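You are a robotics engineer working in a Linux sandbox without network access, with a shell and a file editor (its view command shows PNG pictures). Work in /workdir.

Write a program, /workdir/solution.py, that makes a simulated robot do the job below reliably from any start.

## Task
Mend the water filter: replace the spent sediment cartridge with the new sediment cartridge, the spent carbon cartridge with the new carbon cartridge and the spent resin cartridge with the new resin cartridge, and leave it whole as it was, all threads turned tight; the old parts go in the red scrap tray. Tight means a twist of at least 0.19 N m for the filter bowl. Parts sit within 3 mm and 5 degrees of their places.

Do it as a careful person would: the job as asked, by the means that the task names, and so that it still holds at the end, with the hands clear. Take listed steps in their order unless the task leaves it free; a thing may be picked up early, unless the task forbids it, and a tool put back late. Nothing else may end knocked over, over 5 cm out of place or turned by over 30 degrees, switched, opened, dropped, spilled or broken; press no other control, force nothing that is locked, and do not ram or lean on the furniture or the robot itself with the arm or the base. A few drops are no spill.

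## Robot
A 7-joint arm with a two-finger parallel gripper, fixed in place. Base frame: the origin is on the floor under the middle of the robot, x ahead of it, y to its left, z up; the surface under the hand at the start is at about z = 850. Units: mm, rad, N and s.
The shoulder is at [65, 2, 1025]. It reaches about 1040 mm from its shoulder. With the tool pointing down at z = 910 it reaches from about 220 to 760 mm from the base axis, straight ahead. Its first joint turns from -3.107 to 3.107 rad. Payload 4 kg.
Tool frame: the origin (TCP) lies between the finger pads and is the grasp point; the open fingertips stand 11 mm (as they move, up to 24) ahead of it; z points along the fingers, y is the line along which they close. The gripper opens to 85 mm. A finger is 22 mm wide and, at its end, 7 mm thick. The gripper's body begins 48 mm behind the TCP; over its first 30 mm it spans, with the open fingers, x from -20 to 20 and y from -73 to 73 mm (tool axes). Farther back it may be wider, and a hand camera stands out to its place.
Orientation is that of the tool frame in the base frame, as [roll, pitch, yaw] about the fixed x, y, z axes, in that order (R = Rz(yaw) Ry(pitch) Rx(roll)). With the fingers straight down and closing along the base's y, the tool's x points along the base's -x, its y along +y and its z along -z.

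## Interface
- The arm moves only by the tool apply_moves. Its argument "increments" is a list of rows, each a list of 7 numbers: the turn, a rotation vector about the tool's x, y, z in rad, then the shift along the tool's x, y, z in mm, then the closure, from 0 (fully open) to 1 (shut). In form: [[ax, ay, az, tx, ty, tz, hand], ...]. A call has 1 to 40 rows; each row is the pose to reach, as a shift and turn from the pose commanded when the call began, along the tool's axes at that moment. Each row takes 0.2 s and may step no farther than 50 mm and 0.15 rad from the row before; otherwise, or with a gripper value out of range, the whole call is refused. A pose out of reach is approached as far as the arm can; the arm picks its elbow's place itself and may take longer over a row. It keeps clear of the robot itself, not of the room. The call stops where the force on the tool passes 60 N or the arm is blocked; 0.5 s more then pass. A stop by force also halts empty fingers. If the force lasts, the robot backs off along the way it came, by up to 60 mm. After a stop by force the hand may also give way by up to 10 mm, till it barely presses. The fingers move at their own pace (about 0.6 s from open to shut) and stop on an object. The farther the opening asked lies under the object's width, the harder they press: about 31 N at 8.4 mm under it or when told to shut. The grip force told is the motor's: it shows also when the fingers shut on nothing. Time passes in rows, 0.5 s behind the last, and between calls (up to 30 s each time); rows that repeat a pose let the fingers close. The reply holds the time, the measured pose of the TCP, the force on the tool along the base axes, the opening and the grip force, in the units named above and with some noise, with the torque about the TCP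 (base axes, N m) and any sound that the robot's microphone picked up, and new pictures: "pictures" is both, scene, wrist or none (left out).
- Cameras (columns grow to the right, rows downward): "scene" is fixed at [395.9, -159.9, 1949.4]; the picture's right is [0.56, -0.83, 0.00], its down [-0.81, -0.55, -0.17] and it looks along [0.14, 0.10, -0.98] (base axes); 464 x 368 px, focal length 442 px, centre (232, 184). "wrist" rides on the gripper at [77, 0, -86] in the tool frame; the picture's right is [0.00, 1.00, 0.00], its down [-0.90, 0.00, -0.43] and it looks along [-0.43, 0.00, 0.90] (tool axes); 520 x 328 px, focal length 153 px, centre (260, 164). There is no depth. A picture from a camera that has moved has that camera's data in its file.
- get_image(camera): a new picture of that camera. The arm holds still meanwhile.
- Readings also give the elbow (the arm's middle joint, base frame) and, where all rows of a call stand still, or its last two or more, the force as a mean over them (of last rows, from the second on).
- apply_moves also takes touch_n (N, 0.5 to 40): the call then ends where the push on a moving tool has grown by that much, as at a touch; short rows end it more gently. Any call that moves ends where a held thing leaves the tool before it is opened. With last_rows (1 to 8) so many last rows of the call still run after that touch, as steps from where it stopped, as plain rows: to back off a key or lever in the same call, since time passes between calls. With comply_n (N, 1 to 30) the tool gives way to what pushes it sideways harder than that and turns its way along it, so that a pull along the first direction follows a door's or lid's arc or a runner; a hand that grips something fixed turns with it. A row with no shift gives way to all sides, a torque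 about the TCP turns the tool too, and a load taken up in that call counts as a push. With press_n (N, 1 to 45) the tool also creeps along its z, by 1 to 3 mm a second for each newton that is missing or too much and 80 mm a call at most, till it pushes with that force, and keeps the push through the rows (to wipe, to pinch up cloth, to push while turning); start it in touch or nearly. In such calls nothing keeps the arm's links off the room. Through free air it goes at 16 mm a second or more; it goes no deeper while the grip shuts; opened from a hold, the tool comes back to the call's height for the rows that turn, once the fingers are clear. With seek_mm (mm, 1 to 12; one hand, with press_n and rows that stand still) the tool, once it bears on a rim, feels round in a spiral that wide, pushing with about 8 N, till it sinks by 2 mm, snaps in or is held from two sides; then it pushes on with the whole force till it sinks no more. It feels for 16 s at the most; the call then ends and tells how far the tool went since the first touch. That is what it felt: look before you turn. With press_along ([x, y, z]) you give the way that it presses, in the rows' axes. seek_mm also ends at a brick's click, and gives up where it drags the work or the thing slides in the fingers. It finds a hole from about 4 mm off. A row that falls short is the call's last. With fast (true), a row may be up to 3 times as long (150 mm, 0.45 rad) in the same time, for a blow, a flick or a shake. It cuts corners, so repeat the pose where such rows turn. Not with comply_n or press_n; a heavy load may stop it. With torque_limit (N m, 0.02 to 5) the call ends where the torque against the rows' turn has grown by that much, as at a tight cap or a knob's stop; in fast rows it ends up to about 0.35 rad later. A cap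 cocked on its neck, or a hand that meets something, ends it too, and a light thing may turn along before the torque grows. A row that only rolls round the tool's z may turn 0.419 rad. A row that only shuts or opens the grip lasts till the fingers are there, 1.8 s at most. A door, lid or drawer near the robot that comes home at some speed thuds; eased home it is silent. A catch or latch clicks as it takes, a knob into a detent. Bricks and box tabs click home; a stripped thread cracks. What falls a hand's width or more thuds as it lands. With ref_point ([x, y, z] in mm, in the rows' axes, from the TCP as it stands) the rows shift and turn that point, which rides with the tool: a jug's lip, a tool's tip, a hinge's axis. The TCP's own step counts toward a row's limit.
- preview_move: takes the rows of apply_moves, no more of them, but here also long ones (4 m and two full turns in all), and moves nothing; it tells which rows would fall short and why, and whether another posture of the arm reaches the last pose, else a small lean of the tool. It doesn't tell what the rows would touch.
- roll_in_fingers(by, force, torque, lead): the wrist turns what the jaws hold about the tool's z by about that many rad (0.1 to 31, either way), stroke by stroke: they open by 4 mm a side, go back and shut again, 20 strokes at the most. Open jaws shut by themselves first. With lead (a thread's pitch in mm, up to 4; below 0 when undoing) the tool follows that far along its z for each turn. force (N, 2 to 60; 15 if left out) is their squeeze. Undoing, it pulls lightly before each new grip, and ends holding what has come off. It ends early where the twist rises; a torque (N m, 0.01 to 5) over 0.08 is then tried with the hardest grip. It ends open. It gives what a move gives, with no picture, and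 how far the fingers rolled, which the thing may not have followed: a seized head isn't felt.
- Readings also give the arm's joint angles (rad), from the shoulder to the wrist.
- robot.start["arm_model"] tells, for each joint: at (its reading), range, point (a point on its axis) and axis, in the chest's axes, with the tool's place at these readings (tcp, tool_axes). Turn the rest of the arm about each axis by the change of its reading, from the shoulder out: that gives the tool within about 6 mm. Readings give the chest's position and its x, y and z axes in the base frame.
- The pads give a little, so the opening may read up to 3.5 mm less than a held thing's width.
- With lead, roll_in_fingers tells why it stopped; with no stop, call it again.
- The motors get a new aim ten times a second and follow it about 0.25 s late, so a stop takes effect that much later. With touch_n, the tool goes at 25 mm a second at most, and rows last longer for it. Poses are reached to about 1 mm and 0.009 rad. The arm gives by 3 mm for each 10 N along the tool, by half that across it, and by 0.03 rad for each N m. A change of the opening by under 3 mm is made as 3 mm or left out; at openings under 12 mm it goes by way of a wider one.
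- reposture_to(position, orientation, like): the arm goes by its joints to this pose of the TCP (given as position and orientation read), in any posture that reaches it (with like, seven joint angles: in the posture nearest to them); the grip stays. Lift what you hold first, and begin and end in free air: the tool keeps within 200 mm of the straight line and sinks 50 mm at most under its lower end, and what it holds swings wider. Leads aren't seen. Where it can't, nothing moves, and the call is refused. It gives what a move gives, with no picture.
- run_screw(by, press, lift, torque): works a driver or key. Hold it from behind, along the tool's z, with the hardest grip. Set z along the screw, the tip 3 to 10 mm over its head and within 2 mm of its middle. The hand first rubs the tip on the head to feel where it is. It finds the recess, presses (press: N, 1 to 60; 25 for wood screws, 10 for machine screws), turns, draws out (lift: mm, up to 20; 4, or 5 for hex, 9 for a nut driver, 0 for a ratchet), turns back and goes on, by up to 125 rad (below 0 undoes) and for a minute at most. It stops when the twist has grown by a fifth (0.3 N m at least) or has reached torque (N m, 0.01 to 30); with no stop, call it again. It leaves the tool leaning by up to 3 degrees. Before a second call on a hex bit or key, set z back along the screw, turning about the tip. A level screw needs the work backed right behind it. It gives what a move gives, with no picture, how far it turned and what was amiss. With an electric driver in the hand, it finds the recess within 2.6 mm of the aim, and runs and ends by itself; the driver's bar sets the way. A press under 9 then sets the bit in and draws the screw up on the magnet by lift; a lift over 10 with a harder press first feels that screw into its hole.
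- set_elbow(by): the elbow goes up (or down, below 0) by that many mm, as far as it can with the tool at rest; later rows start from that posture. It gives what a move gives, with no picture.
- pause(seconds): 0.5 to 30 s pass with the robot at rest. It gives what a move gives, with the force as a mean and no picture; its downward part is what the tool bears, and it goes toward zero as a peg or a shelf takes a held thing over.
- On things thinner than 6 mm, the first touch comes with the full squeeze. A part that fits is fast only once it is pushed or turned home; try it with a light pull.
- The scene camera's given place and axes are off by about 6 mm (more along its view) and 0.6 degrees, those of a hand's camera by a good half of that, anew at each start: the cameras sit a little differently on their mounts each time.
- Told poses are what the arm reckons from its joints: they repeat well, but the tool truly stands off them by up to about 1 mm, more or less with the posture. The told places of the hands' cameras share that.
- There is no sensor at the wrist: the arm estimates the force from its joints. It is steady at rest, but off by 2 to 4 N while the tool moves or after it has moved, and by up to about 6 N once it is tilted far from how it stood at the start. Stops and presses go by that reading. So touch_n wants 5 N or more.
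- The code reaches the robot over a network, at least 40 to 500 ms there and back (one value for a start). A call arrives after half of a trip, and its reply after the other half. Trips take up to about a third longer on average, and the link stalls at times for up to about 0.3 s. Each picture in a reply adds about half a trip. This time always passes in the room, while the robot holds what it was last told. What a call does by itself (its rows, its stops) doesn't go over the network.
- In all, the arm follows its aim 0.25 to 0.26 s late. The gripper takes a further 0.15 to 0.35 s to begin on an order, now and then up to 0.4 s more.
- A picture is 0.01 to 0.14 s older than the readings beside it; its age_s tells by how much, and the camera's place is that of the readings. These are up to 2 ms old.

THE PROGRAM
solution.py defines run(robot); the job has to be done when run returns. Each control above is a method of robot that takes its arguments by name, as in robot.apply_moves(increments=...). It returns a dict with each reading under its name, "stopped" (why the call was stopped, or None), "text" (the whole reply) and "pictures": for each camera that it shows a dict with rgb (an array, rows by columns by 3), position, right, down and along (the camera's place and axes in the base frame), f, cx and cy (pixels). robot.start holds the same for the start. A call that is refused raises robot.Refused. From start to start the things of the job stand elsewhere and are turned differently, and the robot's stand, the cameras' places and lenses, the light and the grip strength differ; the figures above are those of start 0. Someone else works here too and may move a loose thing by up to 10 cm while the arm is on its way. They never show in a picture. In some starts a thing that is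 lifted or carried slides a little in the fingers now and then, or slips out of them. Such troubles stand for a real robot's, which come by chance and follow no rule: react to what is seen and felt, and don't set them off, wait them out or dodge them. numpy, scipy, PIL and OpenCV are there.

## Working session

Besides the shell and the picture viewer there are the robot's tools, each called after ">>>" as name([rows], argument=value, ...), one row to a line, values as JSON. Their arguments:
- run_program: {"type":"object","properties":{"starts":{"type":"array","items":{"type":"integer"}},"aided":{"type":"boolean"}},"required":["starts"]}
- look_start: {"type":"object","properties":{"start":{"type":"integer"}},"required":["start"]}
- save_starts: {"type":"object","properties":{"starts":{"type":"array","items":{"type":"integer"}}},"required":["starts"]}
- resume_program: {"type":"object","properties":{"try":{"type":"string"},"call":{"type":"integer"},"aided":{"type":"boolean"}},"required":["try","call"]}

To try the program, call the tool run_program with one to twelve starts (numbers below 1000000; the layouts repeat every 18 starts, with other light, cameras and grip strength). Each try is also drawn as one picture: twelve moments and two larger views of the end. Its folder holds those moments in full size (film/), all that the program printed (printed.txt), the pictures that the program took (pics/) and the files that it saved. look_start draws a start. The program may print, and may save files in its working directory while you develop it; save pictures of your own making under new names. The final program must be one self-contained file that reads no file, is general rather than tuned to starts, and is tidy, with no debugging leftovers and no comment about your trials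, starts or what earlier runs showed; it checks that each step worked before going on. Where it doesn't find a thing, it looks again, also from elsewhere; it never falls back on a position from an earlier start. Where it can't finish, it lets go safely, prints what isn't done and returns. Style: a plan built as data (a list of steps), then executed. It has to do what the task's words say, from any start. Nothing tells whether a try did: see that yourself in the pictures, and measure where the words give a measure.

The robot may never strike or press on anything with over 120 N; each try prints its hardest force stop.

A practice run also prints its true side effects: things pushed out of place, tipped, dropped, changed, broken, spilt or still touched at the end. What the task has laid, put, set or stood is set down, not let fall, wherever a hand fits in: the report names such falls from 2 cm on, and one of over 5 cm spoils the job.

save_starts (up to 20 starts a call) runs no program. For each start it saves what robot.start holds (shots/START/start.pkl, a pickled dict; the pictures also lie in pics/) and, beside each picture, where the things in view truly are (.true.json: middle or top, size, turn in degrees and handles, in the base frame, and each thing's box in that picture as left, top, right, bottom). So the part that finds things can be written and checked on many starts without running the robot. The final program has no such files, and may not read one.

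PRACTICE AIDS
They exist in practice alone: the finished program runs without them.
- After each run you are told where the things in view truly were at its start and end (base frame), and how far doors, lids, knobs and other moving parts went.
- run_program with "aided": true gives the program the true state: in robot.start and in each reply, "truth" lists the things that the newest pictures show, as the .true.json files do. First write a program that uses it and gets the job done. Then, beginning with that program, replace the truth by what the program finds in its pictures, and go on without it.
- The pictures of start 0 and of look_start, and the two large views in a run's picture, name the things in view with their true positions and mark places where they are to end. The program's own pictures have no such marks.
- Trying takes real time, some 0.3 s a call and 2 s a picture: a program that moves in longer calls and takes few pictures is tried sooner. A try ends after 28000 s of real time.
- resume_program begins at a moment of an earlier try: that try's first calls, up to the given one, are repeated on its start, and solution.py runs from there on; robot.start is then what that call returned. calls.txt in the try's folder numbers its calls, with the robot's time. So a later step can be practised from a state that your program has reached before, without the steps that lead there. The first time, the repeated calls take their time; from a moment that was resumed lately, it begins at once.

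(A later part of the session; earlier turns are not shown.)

```bash
cd /workdir && cat src/job.py
```

```text
# ----------------------------------------------------------------------------
# Finding, taking and putting parts
# ----------------------------------------------------------------------------

CARRY_HEIGHT = BENCH + 165      # a carried part's foot passes over the filter at this height
SEEN = 0.45                     # the share of its outline by which a part is recognised


class Workshop:
    """What the robot knows about the bench, and its ways to handle the parts."""

    def __init__(self, robot):
        self.arm = Arm(robot)
        self.eyes = Eyes(robot, self.arm)
        self.bar = Part("steady bar", BAR, 34, 26)
        self.bowls = {k: Part(f"{k} bowl", BOWL, 50, 92, screwed=True) for k in KINDS}
        self.new = {k: Part(f"new {k} cartridge", cartridge(CAP_COLOURS[k], NEW_COLOURS[k]), 37, 84) for k in KINDS}
        self.spent = {k: Part(f"spent {k} cartridge", cartridge(CAP_COLOURS[k], "brown"), 37, 84) for k in KINDS}
        self.parts = [self.bar, *self.bowls.values(), *self.new.values(), *self.spent.values()]
        self.filter = self.tray = None
        self.offsets = dict(zip(KINDS, (-PITCH, 0.0, PITCH)))   # of each kind's station, along the filter
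        self.held = self.hold = None    # the part in the hand, and its pose in the tool frame
        self.whereabouts = None         # where a part that is missing should be sought first
        self.bench = OnBench(self)

    # Looking

    def look(self):
        view = self.eyes.look()
        if self.held:
            self.check_hold(view)
            view.cover([self.held.pose.place(self.held.shape.hull(3))])
        return view

    def check_hold(self, view):
        """Measures how the held part sits in the fingers; it may have slid."""
        part, hand = self.held, self.arm.pose
        expected = hand @ self.hold
        axes = turn(bearing(np.cross(hand.R[:, 1], UP)) * UP)

        def refit(pose, spread):
            return fit(part.looks(pose), pose, [view], spread, axes, hand.p, reaches=(3, 2, 1.5))

        best = max((refit(expected.shifted(-slide * UP), [0, 0.5, 4, 0, 0, 0]) for slide in (0, -4, 4, 8, 12, 16)),
                   key=lambda f: f.count - 0.3 * norm(f.pose.p - expected.p))
        freer = refit(best.pose, [2, 0.5, 3, 0, 0 if part.round else 0.03, 0])
        if not part.round or not stands(expected) or freer.count > 1.4 * best.count + 3:
            best = freer
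        part.pose = best.pose if best.support > (0.4 if stands(expected) else 0.6) else expected
        self.hold = hand.inverse() @ part.pose
        trace("hold", self, best, expected)

    def go_over(self, p, twist=0.0, height=BENCH + 230):
        """Takes the empty hand to where its camera looks down on p."""
        heading = self.arm.azimuth(p) + twist
        spot = point(p, height) - 25 * direction(heading)
        spot = self.arm.around(self.arm.azimuth(spot), np.clip(self.arm.radius(spot), 300, 800), height)
        self.arm.set_opening(FULL_OPEN)
        self.arm.travel(Pose(spot, orient(heading)))

    def overlook(self, azimuth):
        """Pictures of the bench in this direction, from high up."""
        self.arm.set_opening(FULL_OPEN)
        self.arm.travel(Pose(self.arm.around(azimuth, 400, BENCH + 330), orient(azimuth, 0.25)))
        self.arm.raise_elbow()
        return self.eyes.survey()

    def outlooks(self, p):
        """Pictures from one place after another, first toward p."""
        for aside in (0, 0.5, -0.5, 1.0, -1.0):
            yield self.overlook(self.arm.azimuth(p) + aside)

    def clutter(self, but):
        clutter = Clutter(self.eyes.recent, self.arm.shoulder)
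        if but is not self.held:
            clutter.leave_out(but.shape, but.pose, 10)
        clutter.leave_out(TRAY, self.tray, -1)
        clutter.add([(p.shape, p.pose) for p in self.parts if p.pose and p is not but]
                    + [(block, self.filter.at_height(BENCH)) for block in FILTER_BASE]
                    + [(wall, self.tray @ pose) for wall, pose in TRAY_WALLS])
        return clutter

    def find_tray(self, views):
        """Returns whether the tray shows well in one of the views."""
        lies = [upright(BENCH * UP, a) for a in np.arange(30) * np.pi / 30]
        for view in views:
            starts = [pose for _, pose in search(TRAY, lies, [view], self.filter.p, 600, step=6, least=0.5)[:2]]
            fits = [fit(TRAY, pose, [view], [6, 6, 0, 0, 0, 0.06]) for pose in starts + [self.tray] if pose]
            best = max(fits, key=lambda f: f.count, default=None)
            trace("tray", best)
            if best and best.support > 0.55 and best.count > 50:
                self.move_tray(best.pose)
                return True
        return False

    def move_tray(self, pose):
        if self.tray:
            pose = upright(pose.p, self.tray.heading + wrap(2 * (pose.heading - self.tray.heading)) / 2)
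            for part in self.spent.values():
                if part.pose and part is not self.held and InTray(self).holds(part):
                    part.pose = pose @ self.tray.inverse() @ part.pose
        self.tray = pose

    def find_filter_again(self, views):
        """Refits the filter to the pegs and collars of the bowls that are on it."""
        row = Row(BOWL, [self.offsets[kind] for kind in KINDS if self.bowls[kind].screwed])
        spread = [3, 3, 0.3, 0, 0, 0.03]
        best = fit(row, self.filter, views, spread)
        if best.support < 0.78:
            lies = [upright(SEAT * UP, self.filter.heading + a) for a in np.arange(-0.7, 0.71, 0.04)]
            starts = search(row, lies, views[-1:], self.filter.p, 160, step=3, least=0.03)[:6]
            best = max([best] + [fit(row, pose, views, spread) for _, pose in starts], key=lambda f: f.count)
        trace("filter", self, best)
        if best.support < 0.55 or best.count < 40:
            raise Mishap("the filter is not to be seen")
        self.move_filter(best.pose.at_height(SEAT))

    def move_filter(self, pose):
        for part in self.parts:
            if part.pose and part is not self.held and self.on_filter(part):
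                part.pose = pose @ self.filter.inverse() @ part.pose
        self.filter = pose

    def on_filter(self, part):
        x, y, z = self.filter.inverse().place(part.pose.p)
        return stands(part.pose) and abs(wrap(2 * np.pi * x / PITCH)) < 0.5 and abs(y) < 6 and abs(x) < 90 and z > -6

    def measure(self, part, views):
        """Refits a part near where it was last seen; returns whether the newest view shows it."""
        pose, newest = part.pose, views[-1:]
        span = 20 if part.round else 110    # a bar that was moved along its length still fits in part
        found = search(part.looks(pose), [Pose(pose.p[2] * UP, pose.R)], newest, pose.p, span, step=2, least=0.1)
        best = max((part.fit(start, newest) for start in [pose] + [p for _, p in found[:2]]), key=lambda f: f.count)
        trace("measure", self, part, best)
        if best.support < (SEEN if level(pose) else 0.7 * SEEN) or best.count < 20:
            return False
        stayed = len(views) > 1 and norm(best.pose.p - pose.p) < 6
        part.pose = part.fit(best.pose, views).pose if stayed else best.pose
        return True

    def sightings(self, part, views, centre, span, fallen=True):
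        """Fits of what looks like the part and is not known to be something else, the likeliest first."""
        taken = part.misses + [p.middle for p in self.parts if p.pose and p is not part and p.size == part.size]
        rated = []
        for view in views:
            for lies in part.lies(fallen):
                shape, step = part.looks(lies[0]), 3 if span < 100 else 4
                for score, pose in search(shape, lies, [view], centre, span, step, least=0.12)[:25]:
                    found = part.fit(pose, [view], studied=False)
                    if all(norm((middle_of(shape, found.pose) - other)[:2]) > 28 for other in taken):
                        rated.append((np.sqrt(score) * found.support * min(found.count / 30, 1), found))
        trace("sightings", self, part, rated)
        return [found for merit, found in sorted(rated, key=lambda r: -r[0]) if merit > 0.2]

    def locate(self, part):
        """Seeks a part whose place is not known, and looks at what it finds from close by."""
        near = self.filter.p if self.whereabouts is None else self.whereabouts
        part.misses = []
        for views in self.outlooks(near):
            for found in self.sightings(part, views, self.arm.shoulder, 920)[:4]:
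                middle = middle_of(part.shape, found.pose)
                if all(norm((middle - miss)[:2]) > 28 for miss in part.misses):
                    if self.inspect(part, middle):
                        return
                    part.misses.append(middle)
        if self.inspect(part, near):
            return
        raise Mishap(f"the {part.name} is not to be seen")

    def inspect(self, part, spot):
        """Looks down on a spot; returns whether the part is about there, and notes how it lies."""
        self.go_over(spot)
        views = self.eyes.survey()[:1]
        found = [f for f in self.sightings(part, views, spot, 90) if f.support > SEEN]
        part.pose = found[0].pose if found else None
        if found and (not level(part.pose) or part.pose.p[2] > BENCH + 9):
            views = self.study_fallen(part, views)
        if found and part.is_cartridge:
            self.tell_ends_apart(part, views)
        return bool(found)

    def study_fallen(self, part, views):
        """Looks at a fallen part from both ends and fits it afresh; returns all the views."""
        seen, part.pose = part.pose, None   # just seen, so it is not to be moved along with the tray
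        self.find_tray(views)
        part.pose = seen
        for heading in (part.lengthwise, part.lengthwise + np.pi):
            spot = part.middle + (140 if part.is_cartridge else 70) * direction(heading)
            azimuth = self.arm.azimuth(spot)
            spot = self.arm.around(azimuth, np.clip(self.arm.radius(spot), 290, 800), max(BENCH + 210, part.top + 70))
            self.arm.travel(Pose(spot, orient(azimuth + np.clip(wrap(heading - azimuth), -2.3, 2.3))))
            views = views + self.eyes.survey()[:1]
        starts = [part.pose] + [found.pose for found in self.sightings(part, views, part.middle, 50)[:4]]
        if part.round and stands(part.pose):
            top = part.pose.place(part.shape.height * UP)
            starts += [part.pose.turned(0.35 * axis, top) for axis in direction(np.arange(8) * np.pi / 4)]
        loose = max((fit(part.looks(pose), pose, views, [10, 10, 12, 0.25, 0.25, 0.25], reaches=(8, 6, 5, 3, 2, 1.5))
                     for pose in starts), key=lambda f: f.count * f.support)
        trace("measure", self, part, loose)
        if loose.support > 0.4:
            part.pose = upright(loose.pose.p, loose.pose.heading) if level(loose.pose) else loose.pose
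        return views

    def tell_ends_apart(self, part, views):
        """A cartridge's foot is the end with the bore."""
        pose = part.pose
        foot = 0.6 if pose.axis[2] > 0.8 else self.bore(pose.p, -pose.axis, views)
        top = self.bore(pose.place(part.shape.height * UP), pose.axis, views)
        trace("bore", foot, top)
        if top < foot:
            part.pose = pose.turned(np.pi * pose.R[:, 0], part.middle)

    @staticmethod
    def bore(centre, normal, views):
        """How bright the middle of a cartridge's end is against the rest of it: low at the bore."""
        a = unit(np.cross(normal, [0.3, 0.5, 0.8]))
        angles = np.arange(12)[:, None] * np.pi / 6
        ring = np.cos(angles) * a + np.sin(angles) * np.cross(normal, a)
        facing = [(unit(v.camera.p - centre) @ normal, k) for k, v in enumerate(views)
                  if v.sees(centre + 12 * ring).min() > 0.9]
        cos, best = max(facing, default=(0, 0))
        if cos < 0.2:
            return 0.88
        value, project = views[best].hsv[2], views[best].project
        middle = sample(value, project(centre + np.vstack([1.5 * ring, 4 * ring])))
        return float(np.percentile(middle, 20) / np.median(sample(value, project(centre + 12 * ring))))

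    # Choosing how to hold a part and where to put it

    def best_pose(self, part, places, hold, twists, clutter, rise=0.0):
        """The cheapest of the places, spun to suit the hand, as (cost, pose).

        The arm should also reach `rise` higher without tipping the part.
        """
        best = (np.inf, None)
        for place, cost in places:
            points = hand_points(part.width + (20 if level(place) else 14))
            for pose in part.spins(place, hold, self.arm.azimuth(place.p), twists) if cost < best[0] else ():
                hand = pose @ hold.inverse()
                higher = hand.shifted(rise * UP)
                total = cost + 6 * abs(self.arm.wrist_angles(hand)[2]) + 100 * abs(hand.R[2, 1])
                total += 3 * max(SPARE - self.arm.spare(higher), 0) + 600 * self.arm.overbend(higher)
                total += sum(200 * ramp(abs(hand.R[:, 1] @ bump.R[:, 1]), 0.7, 1) for bump in part.bumps
                             if norm(hand.p - bump.p) < 20)
                if total < best[0] and hand.axis[2] < -0.42 and self.arm.reaches(hand, 8 if clutter else 2):
                    if hand.place(points)[:, 2].min() > BENCH - 0.5:
                        total += clutter.intrusion(hand.place(points)) if clutter else 0
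                        best = min(best, (total, pose), key=lambda b: b[0])
        return best

    def ways(self, part, goal, clutter):
        """The goal and the detours by way of the bench, each with its places."""
        ways = [(TippedOnBench(self), 0)] if part.on_edge else [(goal, 0), (self.bench, 150)]
        if part.round and not stands(part.pose):
            ways.append((LaidOnBench(self), 250))
        return [(way, [(pose, cost + detour) for pose, cost in way.places(part, clutter)]) for way, detour in ways]

    def best_way(self, part, hold, ways, clutter):
        """Where a part that is held like this is best put, as (cost, way, pose)."""
        best = (np.inf, None, None)
        for way, places in ways:
            if not way.fitted or hold.axis[2] < -np.cos(0.5):
                cost, pose = self.best_pose(part, [place for place in places if place[1] < best[0]], hold,
                                            way.twists, None if way.fitted else clutter, way.guided + 10)
                best = min(best, (cost, way, pose), key=lambda b: b[0])
        return best

    def cost_to_stand_up(self, part, pose, clutter):
        return min(self.best_pose(part, [(pose, awkward)], hold, ANY_TWIST, clutter, 25)[0]
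                   for hold, awkward in part.holds(pose)[:20:4])

    def choose_grasp(self, part, goal):
        """The hand's best pose to take a part toward its goal, as (cost, hand)."""
        clutter = self.clutter(part)
        ways, seated = self.ways(part, goal, clutter), self.on_filter(part)
< truncated lines 276-432 >
...n_axis(bowl, -STROKE / 2)
        first, seat = self.arm.pose, bowl.pose
        for stroke in range(9):
            gripped = self.arm.pose
            for third in range(3):
                tight = stroke == third == 0 and seat.p[2] < SEAT + 3
                self.arm.twist(-STROKE / 3, pull=0 if tight else 5)
                if self.arm.pose.p[2] > gripped.p[2] + 6:
                    bowl.pose, bowl.screwed = seat.shifted((self.arm.pose.p[2] - first.p[2]) * UP), False
                    return self.take_hold(bowl)
            self.arm.open_to(bowl.width + 18)
            risen = min((stroke + 1) * STROKE * THREAD_LEAD / (2 * np.pi), SEAT + THREAD_RUN - seat.p[2])
            self.arm.move(first.shifted(risen * UP), tolerance=1.0)
            self.arm.open_to(0)
        self.arm.open_to(bowl.width + 18)
        raise Mishap(f"the {bowl.name} does not come off")

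    def lift_off(self, load):
        """Lifts the held part straight off its place, without a turn that might catch a thread.

        `load` is what the empty hand bore.
        """
        part, start = self.held, self.arm.pose
        covers_cartridge = part.shape is BOWL and self.on_filter(part)
        self.lift(16, step=8)
        if self.arm.load - load > 10:
            self.arm.move(start, step=4)
            self.held, part.screwed = None, covers_cartridge
            self.arm.open_to(part.width + 18)
            raise Mishap(f"the {part.name} does not come free")
        if covers_cartridge:
            self.lift(SEAT + 104 - (self.arm.pose @ self.hold).p[2])

    def put(self, goal):
        """Sets the held part down by touch, at the goal or on the way to it, and lets go."""
        part = self.held
        for _ in range(4):
            clutter = self.clutter(part)
            _, way, place = self.best_way(part, self.hold, self.ways(part, goal, clutter), clutter)
            if place is None:
                break
            floor = CARRY_HEIGHT + max(pose.p[2] - pose.place(part.shape.hull())[:, 2].min()
                                       for pose in (part.pose, place))
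            self.carry(way.lookout(part, place).at_height(floor), "travel", floor=floor)
            view = self.look()
            self.eyes.recent = self.eyes.recent[-5:] + [view]
            place = way.review(part, place, view)
            trace("place", self, part, place, way)
            if place:
                self.carry(place.at_height(floor))
                if self.lower(part, place, way):
                    self.release()
                    if way is not goal and part.pose:
                        self.inspect(part, part.middle)
                    return
        raise Mishap(f"there is no way to put the {part.name} down")

    def lower(self, part, place, goal):
        """Returns whether the held part has come to rest at its place; if not, it is lifted again."""
        def height():
            self.look()
            return part.pose.p[2] - place.p[2]

        clear, depth, leeway = goal.guided + 9, *((8, 4) if goal.fitted else (20, 8))
        below = place.shifted(-depth * UP)
        self.carry(place.shifted(clear * UP))
        self.look()
        self.carry(place.shifted(clear * UP), tolerance=0.7 if goal.fitted else 3)
        touched = clear > 40 and self.carry(place.shifted(20 * UP), "feel", step=5)
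        touched = touched or self.carry(below, "feel", step=2.5)
        if height() > 4:
            touched = self.carry(below, "feel", step=2.5)
            if height() > 4 and goal.fitted:
                self.arm.press_down(12, seek_mm=5)
                self.carry((self.arm.pose @ self.hold).at_height(place.p[2] - 8), "feel", step=2.5)
        trace("lower", self, part, place, touched)
        rest = height()
        if rest < leeway and (touched or rest > -leeway):
            if goal.fitted:
                self.arm.press_down(goal.push)
            return True
        self.lift(clear + 10 - rest)
        return False

    def release(self):
        """Opens, rises, and looks at how the part has stayed."""
        part, self.held = self.held, None
        part.pose = self.arm.pose @ self.hold
        if stands(part.pose):
            part.pose = upright(part.pose.p, part.pose.heading)
        self.arm.open_to(part.width + 14)
        self.arm.move(self.arm.pose.at_height(max(part.top + 70, BENCH + 140)), step=15)
        if not self.measure(part, [self.look()]):
            self.whereabouts, part.pose = part.pose.p, None

    def pick(self, part, goal):
        """Takes a part and lifts it off its place; a fallen one may have to be nudged clear instead."""
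        load = self.arm.load
        if part.screwed:
            self.unscrew(part)
        else:
            cost, hand = self.choose_grasp(part, goal)
            loose = not (stands(part.pose) if part.round else self.on_filter(part))
            if loose and (part.bumps or cost > CLASH):
                return self.nudge(part)
            if hand is None:
                raise Mishap(f"the {part.name} is out of reach")
            self.approach(part, hand)
            self.close_on(part)
        self.lift_off(load)

    def bring(self, part, goal):
        """Gets a part to its goal from wherever it is, if need be in stages."""
        for _ in range(8):
            if self.held is not part:
                if part.pose is None:
                    self.locate(part)
                if goal.holds(part):
                    return
                self.pick(part, goal)
            if self.held:
                self.put(goal)
        raise Mishap(f"the {part.name} does not get to its place")

    def recover(self, mishap):
        """Makes ready to try again."""
        dropped = isinstance(mishap, Dropped)
        if dropped:
            self.whereabouts = self.arm.pose.p
            self.held.pose, self.held = None, None
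        self.rise()
        if dropped:
            self.check_filter()


# ----------------------------------------------------------------------------
# The steps of the job
# ----------------------------------------------------------------------------

class Job(Workshop):
    def station(self, kind):
        return OnFilter(self, self.offsets[kind], SEAT, guided=18, push=15)

    def find_filter(self):
        """Finds the filter by its bar."""
        azimuth = self.arm.azimuth(self.arm.pose.p)
        self.arm.settle_posture(Pose(self.arm.around(azimuth, 380, BENCH + 330), orient(azimuth)))
        lies = [upright(BAR_SEAT * UP, a) for a in np.arange(45) * np.pi / 45]
        for views in self.outlooks(self.arm.pose.p):
            for view in views:
                for _, pose in search(BAR, lies, [view], self.arm.shoulder, 900, least=0.6)[:1]:
                    if self.bar.fit(pose, [view]).support > 0.65:
                        self.filter = pose.at_height(SEAT)
                        return
        raise Mishap("the filter is not to be seen")

    def find_scrap_tray(self):
        for views in self.outlooks(self.tray.p if self.tray else self.filter.p):
            if self.find_tray(views):
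                return
        raise Mishap("the red tray is not to be seen")

    def calibrate(self):
        """Views of the bar from all round tell where it is and how the cameras sit on their mounts."""
        far, scene = self.overlook(self.arm.azimuth(self.filter.p))
        lies = [upright(BAR_SEAT * UP, self.filter.heading + a) for a in np.arange(-0.8, 0.81, 0.05)]
        found = search(BAR, lies, [far], self.filter.p, 160, least=0.5)
        if not found:
            raise Mishap("the steady bar is not to be seen")
        bar = fit(BAR, found[0][1], [far], [8, 8, 0, 0, 0, 0.05]).pose
        azimuth, views = self.arm.azimuth(bar.p), [far]
        for twist, aside in ((1.5, 0), (0, 45), (0, -45), (-1.5, 0)):
            spot = point(bar.p + aside * direction(azimuth + np.pi / 2), BENCH + 205)
            self.arm.travel(Pose(spot, orient(azimuth + twist)))
            views.append(self.eyes.look())
        found = fit(BAR, bar, views, [8, 8, 0.5, 0, 0, 0.05], mount_spread=[3, 3, 6, 0.006, 0.006, 0.006],
                    reaches=(10, 8, 6, 4, 3, 2, 1.5, 1.5))
        trace("calibrate", self, found)
        if found.support < 0.65:
            raise Mishap("the views of the steady bar do not agree")
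        self.eyes.mount["wrist"] = found.mount
        self.bar.pose, self.filter = found.pose, found.pose.at_height(SEAT)
        self.eyes.mount["scene"] = self.scene_mount(scene)
        self.eyes.recent = [far, scene]
        for part in self.new.values():
            found = self.sightings(part, [far, scene], self.arm.shoulder, 920, fallen=False)
            part.pose = found[0].pose if found else None

    def scene_mount(self, view):
        """The shift of the scene camera that puts the bar where the wrist camera found it."""
        lie = Pose(BAR_SEAT * UP, self.bar.pose.R)
        for _, pose in search(BAR, [lie], [view], self.bar.pose.p, 40, step=2, least=0.5)[:1]:
            off = self.bar.pose.p - fit(BAR, pose, [view], [4, 4, 0, 0, 0, 0.02]).pose.p
            mount = np.concatenate([view.camera.R.T @ (view.camera.p + off - view.told.p), np.zeros(3)])
            view.remount(mount)
            return mount
        return self.eyes.mount["scene"]

    def take_bar_off(self):
        if self.bar.pose is None:
            self.locate(self.bar)
            if abs(self.bar.pose.p[2] - BAR_SEAT) < 4:
                self.filter = upright(point(self.bar.pose.p, SEAT), self.bar.pose.heading)
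        self.bring(self.bar, self.bench)

    def tell_stations_apart(self):
        """The caps of the spent cartridges show their colours through the bowls."""
        self.go_over(self.filter.p)
        view = self.look()
        self.find_filter_again([view])
        ring = 14 * direction(np.arange(24) * np.pi / 12) + 92 * UP
        offsets = (-PITCH, 0.0, PITCH)
        r, g, b = np.array([np.median(sample(view.rgb, view.project(self.filter.place(ring + [x, 0, 0]))), axis=0)
                            for x in offsets]).T
        picks = {"sediment": np.argmax(b / r), "carbon": np.argmax(g * g / (r * b)), "resin": np.argmax(r / g)}
        trace("stations", r, g, b, picks)
        if len(set(picks.values())) < 3:
            raise Mishap("the cartridges' colours are unclear")
        for kind, k in picks.items():
            self.offsets[kind] = offsets[k]
            self.bowls[kind].pose = self.spent[kind].pose = self.station(kind).pose()

    def take_bowl_off(self, kind):
        if self.bowls[kind].screwed:
            self.overlook(self.arm.azimuth(self.filter.p))
            self.go_over(self.filter.p)
            self.find_filter_again([self.look()])
        self.bring(self.bowls[kind], self.bench)

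    def scrap_spent(self, kind):
        if not self.held:
            self.find_scrap_tray()
        self.bring(self.spent[kind], InTray(self))

    def seat_new(self, kind):
        part = self.new[kind]
        if not self.held and part.pose and not self.on_filter(part):
            self.whereabouts = part.pose.p
            self.inspect(part, part.middle)
        self.bring(part, self.station(kind))

    def put_bowl_on(self, kind):
        bowl = self.bowls[kind]
        if self.held is not bowl:
            self.seat_new(kind)
        self.bring(bowl, OnFilter(self, self.offsets[kind], SEAT + THREAD_RUN, guided=86, push=6))

    def tighten_bowl(self, kind):
        bowl = self.bowls[kind]
        self.grip_on_axis(bowl, STROKE / 2)
        for _ in range(3):
            stopped = self.arm.roll(by=24, force=30, lead=THREAD_LEAD, torque=TIGHT)
            if stopped:
                break
        self.arm.move(self.arm.pose.shifted(55 * UP), step=12)
        bowl.pose = self.station(kind).pose()
        if not self.measure(bowl, [self.look()]) or "torque asked for" not in stopped or bowl.pose.p[2] > SEAT + 2.5:
            raise Mishap(f"the {bowl.name} is not tight")
        bowl.screwed = True

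    def put_bar_on(self):
        if not self.held:
            self.overlook(self.arm.azimuth(self.filter.p))
        self.bring(self.bar, OnFilter(self, 0.0, BAR_SEAT, guided=13, push=6))

    def withdraw(self):
        self.overlook(self.arm.azimuth(self.filter.p))

    def put_down(self):
        if self.held:
            self.put(self.bench)

    def let_go(self):
        """Lowers what is still held till it rests on something, opens and rises."""
        if self.held:
            self.arm.feel(self.arm.pose.at_height(BENCH + 25), step=4)
            width, self.held = self.held.width, None
            self.arm.open_to(width + 14)
        self.arm.move(self.arm.pose.at_height(max(self.arm.pose.p[2], BENCH + 260)))
        self.arm.open_to(FULL_OPEN)


# ----------------------------------------------------------------------------
# The plan
# ----------------------------------------------------------------------------

@dataclass(frozen=True)
class Step:
    title: str
    action: object
    arguments: tuple = ()
    tries: int = 8


def build_plan():
    plan = [Step("find the filter", Job.find_filter),
            Step("calibrate the cameras", Job.calibrate),
            Step("find the scrap tray", Job.find_scrap_tray),
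            Step("take the steady bar off", Job.take_bar_off),
            Step("tell the stations apart", Job.tell_stations_apart)]
    for kind in KINDS:
        plan += [Step(f"unscrew the {kind} bowl and stand it aside", Job.take_bowl_off, (kind,)),
                 Step(f"put the spent {kind} cartridge in the scrap tray", Job.scrap_spent, (kind,)),
                 Step(f"seat the new {kind} cartridge", Job.seat_new, (kind,)),
                 Step(f"put the {kind} bowl back", Job.put_bowl_on, (kind,)),
                 Step(f"screw the {kind} bowl tight", Job.tighten_bowl, (kind,))]
    return plan + [Step("put the steady bar back", Job.put_bar_on),
                   Step("take the hand clear", Job.withdraw)]


GIVING_UP = [Step("put down what is held", Job.put_down, tries=2), Step("let go", Job.let_go, tries=3)]


def execute(job, step, robot):
    """Does a step, trying again after a mishap; returns whether it worked."""
    mishap = None
    for _ in range(step.tries):
        try:
            trace("step", job, step)
            if mishap:
                job.recover(mishap)
            step.action(job, *step.arguments)
            return True
        except (Mishap, robot.Refused) as error:
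            mishap = error
            trace("mishap", error)
            print(f"{step.title}: {error}")
    return False


def run(robot):
    job, plan = Job(robot), build_plan()
    for done, step in enumerate(plan):
        if not execute(job, step, robot):
            for last in GIVING_UP:
                execute(job, last, robot)
            print("Not done: " + "; ".join(later.title for later in plan[done:]))
            return
    print("The filter is mended.")
```

```bash
cd /workdir && python3 -c "
from PIL import Image
import glob
d='runs/034_start122/pics/'
names=['587_wrist','593_wrist','595_wrist','610_wrist']
ims=[Image.open(d+n+'.png').convert('RGB').resize((1040,656),Image.LANCZOS) for n in names]
W=Image.new('RGB',(2080,1312))
for i,m in enumerate(ims): W.paste(m,((i%2)*1040,(i//2)*656))
W.save('v/c122.png')
"
```

```text
(no output)
```

View /workdir/v/c122.png

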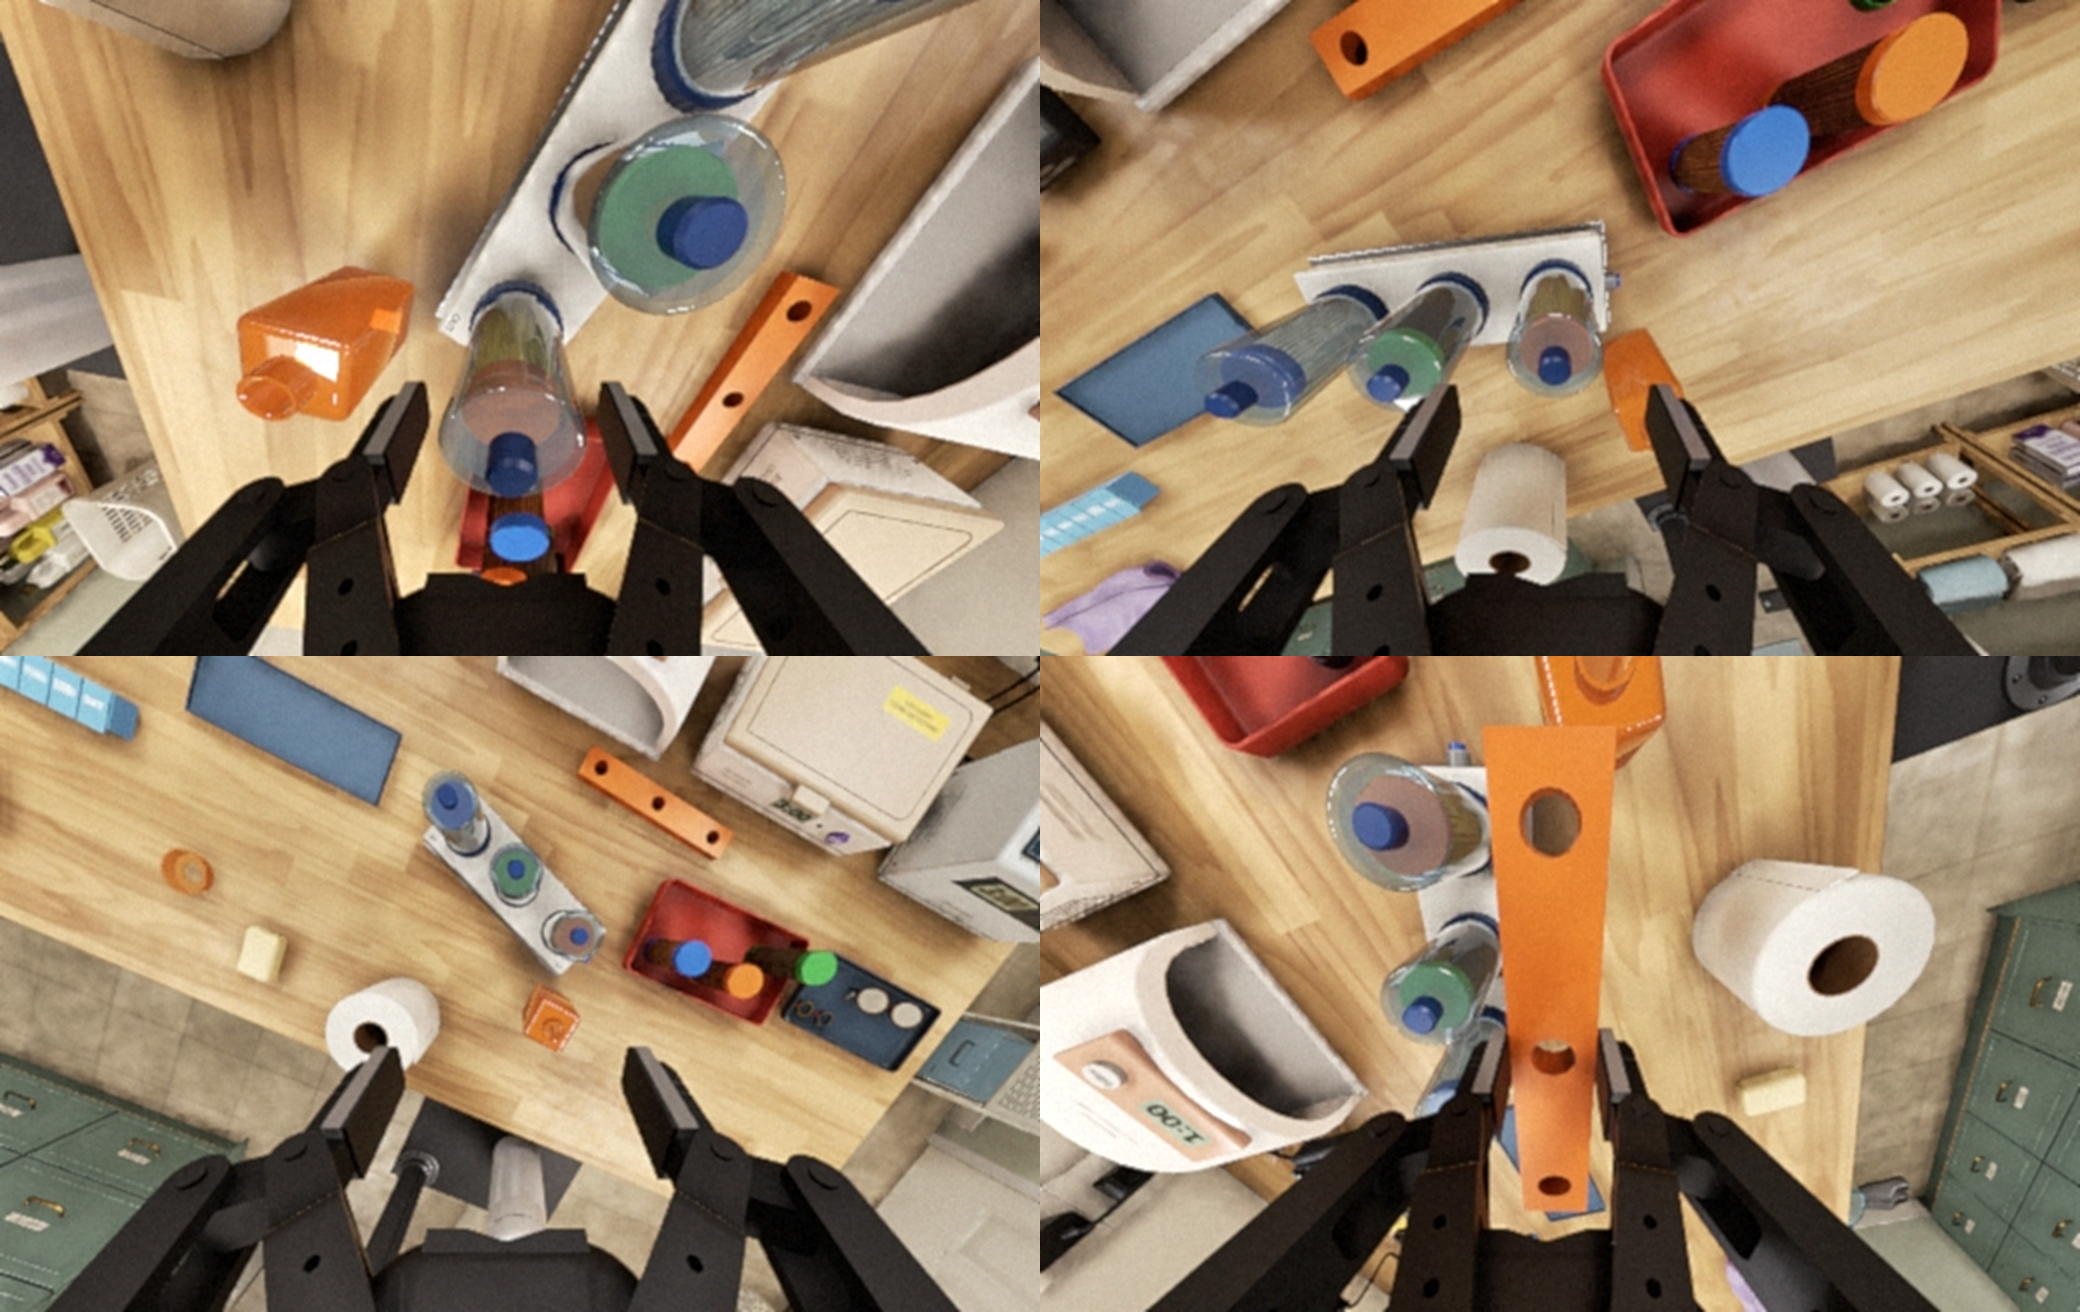

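```bash
cd /workdir && for r in 027_start107 034_start138 034_start156 027_start102; do echo "== $r"; cat runs/$r/printed.txt; done; sed -n 274,436p src/job.py
```

```text
== 027_start107
take the steady bar off: it slipped out of the fingers
take the steady bar off: the filter is not to be seen
unscrew the carbon bowl and stand it aside: it slipped out of the fingers
The filter is mended.
== 034_start138
unscrew the carbon bowl and stand it aside: it slipped out of the fingers
unscrew the carbon bowl and stand it aside: the arm was stopped in row 1: the held thing left the tool; the commanded pose is now the measured one
put the carbon bowl back: it slipped out of the fingers
put the carbon bowl back: something is in the way of the carbon bowl
put the carbon bowl back: something is in the way of the carbon bowl
put the carbon bowl back: something is in the way of the carbon bowl
put the carbon bowl back: something is in the way of the carbon bowl
put the carbon bowl back: something is in the way of the carbon bowl
The filter is mended.
== 034_start156
put the sediment bowl back: there is no way to put the sediment bowl down
The filter is mended.
== 027_start102
The filter is mended.
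        clutter = self.clutter(part)
        ways, seated = self.ways(part, goal, clutter), self.on_filter(part)
        twists, around = (OnFilter.twists, None) if seated else (ANY_TWIST, clutter)
        best = (np.inf, None)
        for hold, awkward in part.holds(part.pose):
            if not seated or hold.axis[2] < -np.cos(0.5):
                cost, source = self.best_pose(part, [(part.pose, awkward)], hold, twists, around, 25)
                if cost < best[0]:
                    cost += self.best_way(part, hold, ways, clutter)[0]
                    best = min(best, (cost, source @ hold.inverse()), key=lambda b: b[0])
        trace("grasp", self, part, best)
        return best

    # Handling

    def approach(self, part, hand):
        """Brings the open fingers round a part, checking on the way that it is still there."""
        planned = part.pose
        way_in = UP - hand.R[2, 1] * hand.R[:, 1]    # as steep as it can be, alongside the pads

        def aim(lift):
            now, was = part.middle, middle_of(part.shape, planned)
            along = 0 if part.round and stands(planned) else 2 if part.round else 0
            swing = wrap(bearing(part.pose.R[:, along]) - bearing(planned.R[:, along]))
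            target = hand.turned(swing * UP, was).shifted(now - was)
            return target.at_height(max(target.p[2], min(hand.p[2], BENCH + 28))).shifted(lift * way_in / way_in[2])

        def sink(lift):
            if self.arm.feel(aim(lift), step=5) and self.arm.pose.p[2] > aim(lift).p[2] + 5:
                part.bumps.append(hand)
                raise Mishap(f"something is in the way of the {part.name}")

        above = part.top + 30 - hand.p[2]
        self.arm.set_opening(part.width + (18 if level(planned) else 12))
        self.arm.travel(aim(max(above + 55, BENCH + 175 - hand.p[2])))
        if hand.p[2] + above + 55 < BENCH + 170:
            sink(above + 55)
        views = [self.look()]
        self.confirm(part, views, 25)
        sink(above)
        self.confirm(part, views + [self.look()], 12)
        self.arm.move(aim(above), tolerance=1.2)
        sink(0)
        if level(planned):
            self.confirm(part, [self.look()], 8)

    def confirm(self, part, views, leeway):
        before = part.pose
        if not self.measure(part, views) or norm((part.pose.p - before.p)[:2]) > leeway:
            part.pose = before
            self.lose(part)

    def lose(self, part):
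        self.whereabouts = part.pose.p
        if part.round and self.on_filter(part):
            self.rise()
            self.check_filter()
        else:
            part.pose = None
        raise Mishap(f"the {part.name} is not where it was")

    def check_filter(self):
        """Finds the filter afresh, and sees whether the loose part on it is still there."""
        self.go_over(self.filter.p)
        view = self.look()
        self.find_filter_again([view])
        bowls = [bowl.pose.p for bowl in self.bowls.values() if bowl.pose]
        for part in self.parts:
            if part.round and part.pose and self.on_filter(part) and not part.screwed:
                covered = part.is_cartridge and any(norm(part.pose.p - p) < 20 for p in bowls)
                if not covered and not self.measure(part, [view]):
                    part.pose = None

    def rise(self):
        self.arm.move(self.arm.pose.at_height(max(self.arm.pose.p[2], BENCH + 210)))

    def nudge(self, part):
        """Works a fallen part free with the shut fingertips."""
        middle = part.middle
        self.arm.set_opening(0)
        self.drag(part, self.clutter(part))
        self.rise()
        part.bumps = []
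        if self.inspect(part, middle) and norm(part.middle - middle) > 8:
            part.pulls = []

    def fingertips(self, part, clutter, tips, by):
        """The shut hand's best pose to move its fingertips from a point by a shift, as (cost, hand)."""
        def cost(hand):
            points = hand.place(hand_points(0)) + 3 * UP
            return (np.mean([clutter.intrusion(points + s * by) for s in (0, 0.5, 1)])
                    + 15 * abs(self.arm.wrist_angles(hand)[2]) + 10 * max(4 - self.arm.spare(hand.shifted(by)), 0))

        headings = part.lengthwise + np.arange(4) * np.pi / 2
        hands = [self.arm.within_reach(Pose(tips + TIPS, orient(heading))) for heading in headings]
        return min(((cost(hand), hand) for hand in hands), key=lambda h: h[0])

    def drag(self, part, clutter):
        """Presses on a part and slides or rolls it to where it leaves more room for the fingers."""
        along = direction(part.lengthwise)
        across, options = np.cross(UP, along), []
        grasps = np.array([Pose(point(part.middle + x * along, BENCH + 28), orient(part.lengthwise + a)).place(
            hand_points(part.width + 20)) for x in (-20, 0, 20) for a in (0, np.pi)])
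        for x, y, _ in lattice((-75, -35, 0, 35, 75), (-17, 0, 17) if part.round else (-45, -20, 0, 20, 45), 0):
            shift, rolled = x * along + y * across, y * across * part.round
            cost = clutter.depth(grasps + shift).min() + 0.3 * norm(shift) + CLASH * (x == y == 0)
            cost += 3 * np.mean([clutter.depth(part.footprint() + s * shift) for s in np.arange(1, 11) / 10])
            cost += sum(300 * ramp(unit(shift) @ pull, 0.6, 1) for pull in part.pulls)
            for aside in (0, -25, 25):
                tips = point(part.middle + aside * along - rolled / 2, part.top)
                awkward, hand = self.fingertips(part, clutter, tips, shift + rolled)
                options.append((cost + awkward + abs(aside), hand, shift + rolled))
        cost, hand, by = min(options, key=lambda option: option[0])
        trace("nudge", part.name, round(cost), by.round(), hand.p.round(), hand.heading)
        part.pulls.append(unit(by))
        self.arm.travel(hand.at_height(BENCH + 190))
        if self.arm.feel(hand.shifted(30 * UP), step=5):
            return
        if self.arm.feel(hand.shifted((part.middle[2] - part.top) * UP), step=2.5):
            self.arm.press_down(6, by=by, touch_n=15)

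    def close_on(self, part):
        self.arm.open_to(0)
        if not -4 < self.arm.opening - part.width < 2.5:
            self.arm.open_to(part.width + 18)
            self.lose(part)
        self.take_hold(part)

    def take_hold(self, part):
        hand = self.arm.pose
        self.held, self.hold = part, hand.inverse() @ part.pose
        if not part.on_edge:
            side = -1 if part.round else np.sign(hand.R[:, 1] @ part.pose.R[:, 1])
            hold = hand.inverse() @ squared(part.pose, hand, side * hand.R[:, 1])
            self.hold = hold.shifted([0, -hold.place(part.grip_height * UP)[1], 0])
        part.bumps, part.pulls = [], []
        self.arm.set_opening(0)
        self.arm.load_width = part.width
        self.look()

    def carry(self, pose, how="move", **options):
        """Moves the hand so that the held part comes to a pose."""
        return getattr(self.arm, how)(pose @ self.hold.inverse(), self.hold.p, **options)

    def lift(self, by, step=12.0):
        self.carry((self.arm.pose @ self.hold).shifted(by * UP), step=step)

    def grip_on_axis(self, bowl, twist):
        """Shuts the fingers on a bowl on its neck, with the tool on the thread's axis."""
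        def hand():
            return Pose(bowl.pose.place(bowl.grip_height * UP), orient(self.arm.azimuth(bowl.pose.p) + twist))

        self.approach(bowl, hand())
        self.arm.move(hand(), tolerance=0.8)
        self.arm.open_to(0)

    def unscrew(self, bowl):
        """Turns a bowl under a light pull, so that it rises off its neck as soon as the thread lets go."""
        self.grip_on_axis(bowl, -STROKE / 2)
        first, seat = self.arm.pose, bowl.pose
        for stroke in range(9):
            gripped = self.arm.pose
            for third in range(3):
```

```bash
cd /workdir && cat src/motion.py
```

```text
# ----------------------------------------------------------------------------
# The arm
# ----------------------------------------------------------------------------

TIPS = np.array([0.0, 0.0, 24.0])   # the fingertips, in tool axes
SPARE = 14.0                        # stretch that the arm keeps in hand where it can


class Mishap(Exception):
    """Something went wrong; the step may be tried again."""


class Dropped(Mishap):
    """The held part has left the fingers."""


def split_turn(R):
    """An orientation as a heading, and a tilt from straight down that rides with the heading."""
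    axis = np.cross(-UP, R[:, 2])
    tilt = unit(axis) * np.arctan2(norm(axis), -R[2, 2])
    heading = bearing(turn(-tilt) @ R[:, 0])
    return heading, turn(-heading * UP) @ tilt


class Arm:
    """Moves in base coordinates, on top of the robot's relative rows."""

    def __init__(self, robot):
        self.robot = robot
        model = robot.start["arm_model"]
        joints = np.array(model["point"])
        self.shoulder = np.array(robot.start["chest position"]) + point(joints[0], joints[1][2])
        self.upper = norm(joints[3] - joints[1])
        self.fore = norm(joints[5] - joints[3])
        self.hand_length = norm(np.array(model["tcp"]) - joints[5])
        self.bend_limit = model["range"][5][1] - 0.15
        self.closure = 0.0
        self.load_width = None
        self.note(robot.start)

    def note(self, reply):
        """Takes in a reply and returns why the call was stopped."""
        self.reply = reply
        self.pose = Pose(np.array(reply["position"], float),
                         Rotation.from_euler("xyz", reply["orientation"]).as_matrix())
        self.joints = np.array(reply["joint angles"], float)
        self.opening = reply["opening"]
        self.load = -reply["contact_force"][2]
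        stopped = reply["stopped"] or ""
        trace("arm", self)
        if self.load_width and ("left the tool" in stopped or self.opening < self.load_width - 8):
            self.load_width = None
            raise Dropped("it slipped out of the fingers")
        return stopped

    # What the arm can reach, with its elbow up

    def azimuth(self, p):
        return bearing(p - self.shoulder)

    def radius(self, p):
        return norm((p - self.shoulder)[..., :2])

    def around(self, azimuth, radius, z):
        return point(self.shoulder + radius * direction(azimuth), z)

    def wrist(self, hand):
        return hand.p - self.hand_length * hand.axis

    def spare(self, hand):
        return self.upper + self.fore - norm(self.wrist(hand) - self.shoulder)

    def wrist_angles(self, hand):
        """The last three joints: the forearm's roll, the wrist's bend and the hand's spin."""
        span = self.wrist(hand) - self.shoulder
        length, along = norm(span), unit(span)
        run = min((length ** 2 + self.upper ** 2 - self.fore ** 2) / (2 * length), self.upper)
        elbow = run * along + np.sqrt(self.upper ** 2 - run ** 2) * unit(UP - along[2] * along)
        forearm, side = unit(span - elbow), unit(np.cross(UP, span))
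        hinge = unit(np.cross(forearm, hand.axis))
        return (np.arctan2(hand.axis @ side, hand.axis @ np.cross(side, forearm)),
                np.arccos(np.clip(forearm @ hand.axis, -1, 1)),
                np.arctan2(hand.R[:, 0] @ hinge, hand.R[:, 0] @ np.cross(hand.axis, hinge)))

    def reaches(self, hand, spare=SPARE):
        if self.spare(hand) < spare or self.radius(self.wrist(hand)) < 270:
            return False
        roll, bend, spin = self.wrist_angles(hand)
        return abs(roll) < 1.6 and 0.35 < bend < self.bend_limit and abs(spin) < 2.75

    def within_reach(self, hand, about=TIPS, spare=SPARE, overbend=0.0):
        """The pose, tipped toward the shoulder about a point of the tool as little as it takes."""
        pivot = hand.place(about)
        axis = direction(self.azimuth(pivot) - np.pi / 2)
        for tip in np.arange(0, 1.2, 0.01):
            tipped = hand.turned(axis * tip, pivot)
            if self.spare(tipped) >= spare and self.overbend(tipped) <= overbend:
                break
        return tipped

    def overbend(self, hand):
        return max(self.wrist_angles(hand)[1] - self.bend_limit, 0)

    # Paths

    def leg(self, start, end, about, step, spin=None):
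        """Poses that take the tool's point `about` straight from one pose to another.

        Given the hand's present `spin`, they go round the shoulder instead, and the hand
        turns the way that its last joint allows.
        """
        if self.spare(end) < 2 or self.overbend(end) > 0.06:
            end = self.within_reach(end, about)
        a, b = start.place(about), end.place(about)
        (heading, tilt0), (heading1, tilt1) = split_turn(start.R), split_turn(end.R)
        swing, sweep = wrap(heading1 - heading), wrap(self.azimuth(b) - self.azimuth(a))
        if spin is not None:
            free = self.wrist_angles(end)[2] - spin + sweep
            swing = free + wrap(swing - free)
        spares = np.minimum([self.spare(start), self.spare(end)], SPARE) - 0.5
        overbends = np.array([self.overbend(start), self.overbend(end)]) + 0.005

        def between(s):
            spot = a + s * (b - a)
            if spin is not None:
                radius = self.radius(a) + s * (self.radius(b) - self.radius(a))
                spot = self.around(self.azimuth(a) + s * sweep, radius, spot[2])
            R = turn((heading + s * swing) * UP) @ turn(tilt0 + s * (tilt1 - tilt0)) @ orient(0)
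            return self.within_reach(Pose(spot - R @ about, R), about, spares @ [1 - s, s], overbends @ [1 - s, s])

        count = int(max(np.ceil(norm(b - a) / step), np.ceil(abs(swing) / 0.13), 1))
        while count < 300:
            poses = [start] + [between(s) for s in np.arange(1, count + 1) / count]
            if all(norm(p.p - q.p) < 44 and norm(rotvec(p.R.T @ q.R)) < 0.135 for p, q in zip(poses, poses[1:])):
                return poses[1:]
            count += 1 + count // 5
        raise Mishap("there is no smooth way there")

    def follow(self, poses, **options):
        while poses:
            rows = []
            for pose in poses[:40]:
                relative = self.pose.inverse() @ pose
                if norm(rotvec(relative.R)) > 2.0:
                    break
                rows.append([float(v) for v in (*rotvec(relative.R), *relative.p, self.closure)])
            poses = poses[len(rows):]
            stopped = self.note(self.robot.apply_moves(increments=rows, **options))
            if stopped:
                return stopped
        return ""

    def glide(self, poses, about, tolerance=3.0):
        """Follows poses through free air, and corrects what is left of the way."""
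        target = poses[-1]
        for _ in range(4):
            stopped = self.follow(poses + [target])
            if stopped:
                raise Mishap("the arm was " + stopped)
            miss = norm((target.place(about) - self.pose.place(about)) * [1, 1, 0.4])
            if miss < tolerance and norm(rotvec(target.R.T @ self.pose.R)) < 0.012 + 0.006 * tolerance:
                return
            poses = self.leg(self.pose, target, about, 20)
        if miss > 6:
            raise Mishap("the arm falls short of its aim")

    def move(self, target, about=TIPS, step=25.0, tolerance=3.0):
        self.glide(self.leg(self.pose, target, about, step), about, tolerance)

    def travel(self, target, about=TIPS, floor=BENCH + 180):
        """Up till the tool's point `about` is at `floor`, round the shoulder, and down."""
        def raised(hand):
            return hand.shifted(max(floor - hand.place(about)[2], 0) * UP)

        step = 32.0 if self.load_width else 42.0
        poses = self.leg(self.pose, raised(self.pose), about, step)
        spin = self.joints[6] + wrap(self.wrist_angles(poses[-1])[2] - self.joints[6])
        poses += self.leg(poses[-1], raised(target), about, step, spin)
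        self.glide(poses + self.leg(poses[-1], target, about, 25.0), about)

    def feel(self, target, about=TIPS, step=3.0):
        """Moves slowly toward a pose; returns whether something was touched on the way."""
        return bool(self.follow(self.leg(self.pose, target, about, step), touch_n=8))

    def press_down(self, force, by=np.zeros(3), **options):
        """Bears down with a force, standing still or sliding along."""
        poses = [self.pose.shifted(s * by) for s in np.linspace(0, 1, 4 + int(norm(by) / 3))]
        self.follow(poses, press_n=force, press_along=[float(v) for v in -self.pose.R[2]], **options)

    def twist(self, angle, pull=0.0):
        """Turns the hand about its own axis, pulling back along it with a light force."""
        poses = [self.pose @ Pose(np.zeros(3), turn(a * UP)) for a in np.linspace(0, angle, 8)[1:]]
        return self.follow(poses, torque_limit=0.8, **({"press_n": pull, "press_along": [0, 0, -1]} if pull else {}))

    def set_opening(self, opening):
        """The fingers go to this opening during the next move."""
        self.load_width = None
        self.closure = float(np.clip(1 - opening / FULL_OPEN, 0, 1))

    def open_to(self, opening):
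        self.set_opening(opening)
        self.follow([self.pose])

    def roll(self, **options):
        self.load_width = None
        stopped = self.note(self.robot.roll_in_fingers(**options))
        self.set_opening(self.opening)
        return stopped

    def raise_elbow(self):
        if abs(self.joints[2]) > 0.45:
            self.note(self.robot.set_elbow(by=150))

    def settle_posture(self, hand):
        """Goes by the joints to the elbow-up posture, in which the hand can spin both ways."""
        like = [self.azimuth(hand.p), 0.4, 0.0, 1.1, 0.0, 1.6, self.wrist_angles(hand)[2]]
        self.note(self.robot.reposture_to(
            position=[float(v) for v in hand.p],
            orientation=[float(v) for v in Rotation.from_matrix(hand.R).as_euler("xyz")],
            like=[float(v) for v in like]))

    def hand_blocks(self):
        return [self.pose.place(block) for block in finger_blocks(self.opening)]

    def arm_blocks(self):
        cube = lattice((-1, 1), (-1, 1), (-1, 1))
        joints = [point(self.shoulder, BENCH - 100), self.shoulder, np.array(self.reply["elbow"]),
                  self.wrist(self.pose), self.pose.place([0, 0, -110])]
        links = [np.vstack([a + 52 * cube, b + 52 * cube]) for a, b in zip(joints, joints[1:])]
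        return links + [self.pose.place(CAMERA_BLOCK)] + self.hand_blocks()


CAMERA_BLOCK = lattice((40, 66, 92), (-45, -15, 15, 45), (-110, -74))


def finger_blocks(opening):
    """Convex blocks, in tool axes, that cover the fingers and the front of the gripper's body."""
    half = opening / 2
    tip = 25 - 13 * min(opening / FULL_OPEN, 1) ** 2.5
    blocks = [lattice((-19, 19), (-45, 45), (-75, -48))]
    for side in (-1, 1):
        knuckle = lattice((-16, 16), side * np.array([half - 3, half + 26]), (tip - 52, tip - 36))
        blocks.append(lattice((-12, 12), side * (half + np.array([-0.5, 4, 9])), (tip - 40, tip)))
        blocks.append(np.vstack([knuckle, lattice((-15, 15), side * np.array([half + 2, half + 12]), tip - 20)]))
        blocks.append(np.vstack([knuckle, lattice((-22, 22), side * np.array([5, half + 36]), -75)]))
    return blocks


def hand_points(opening):
    """Points on the outside of the hand and wrist, in tool axes."""
    ring = 46 * direction(np.arange(8) * np.pi / 4)
    return np.vstack(finger_blocks(opening) + [CAMERA_BLOCK] + [ring - z * UP for z in range(90, 331, 40)])
```

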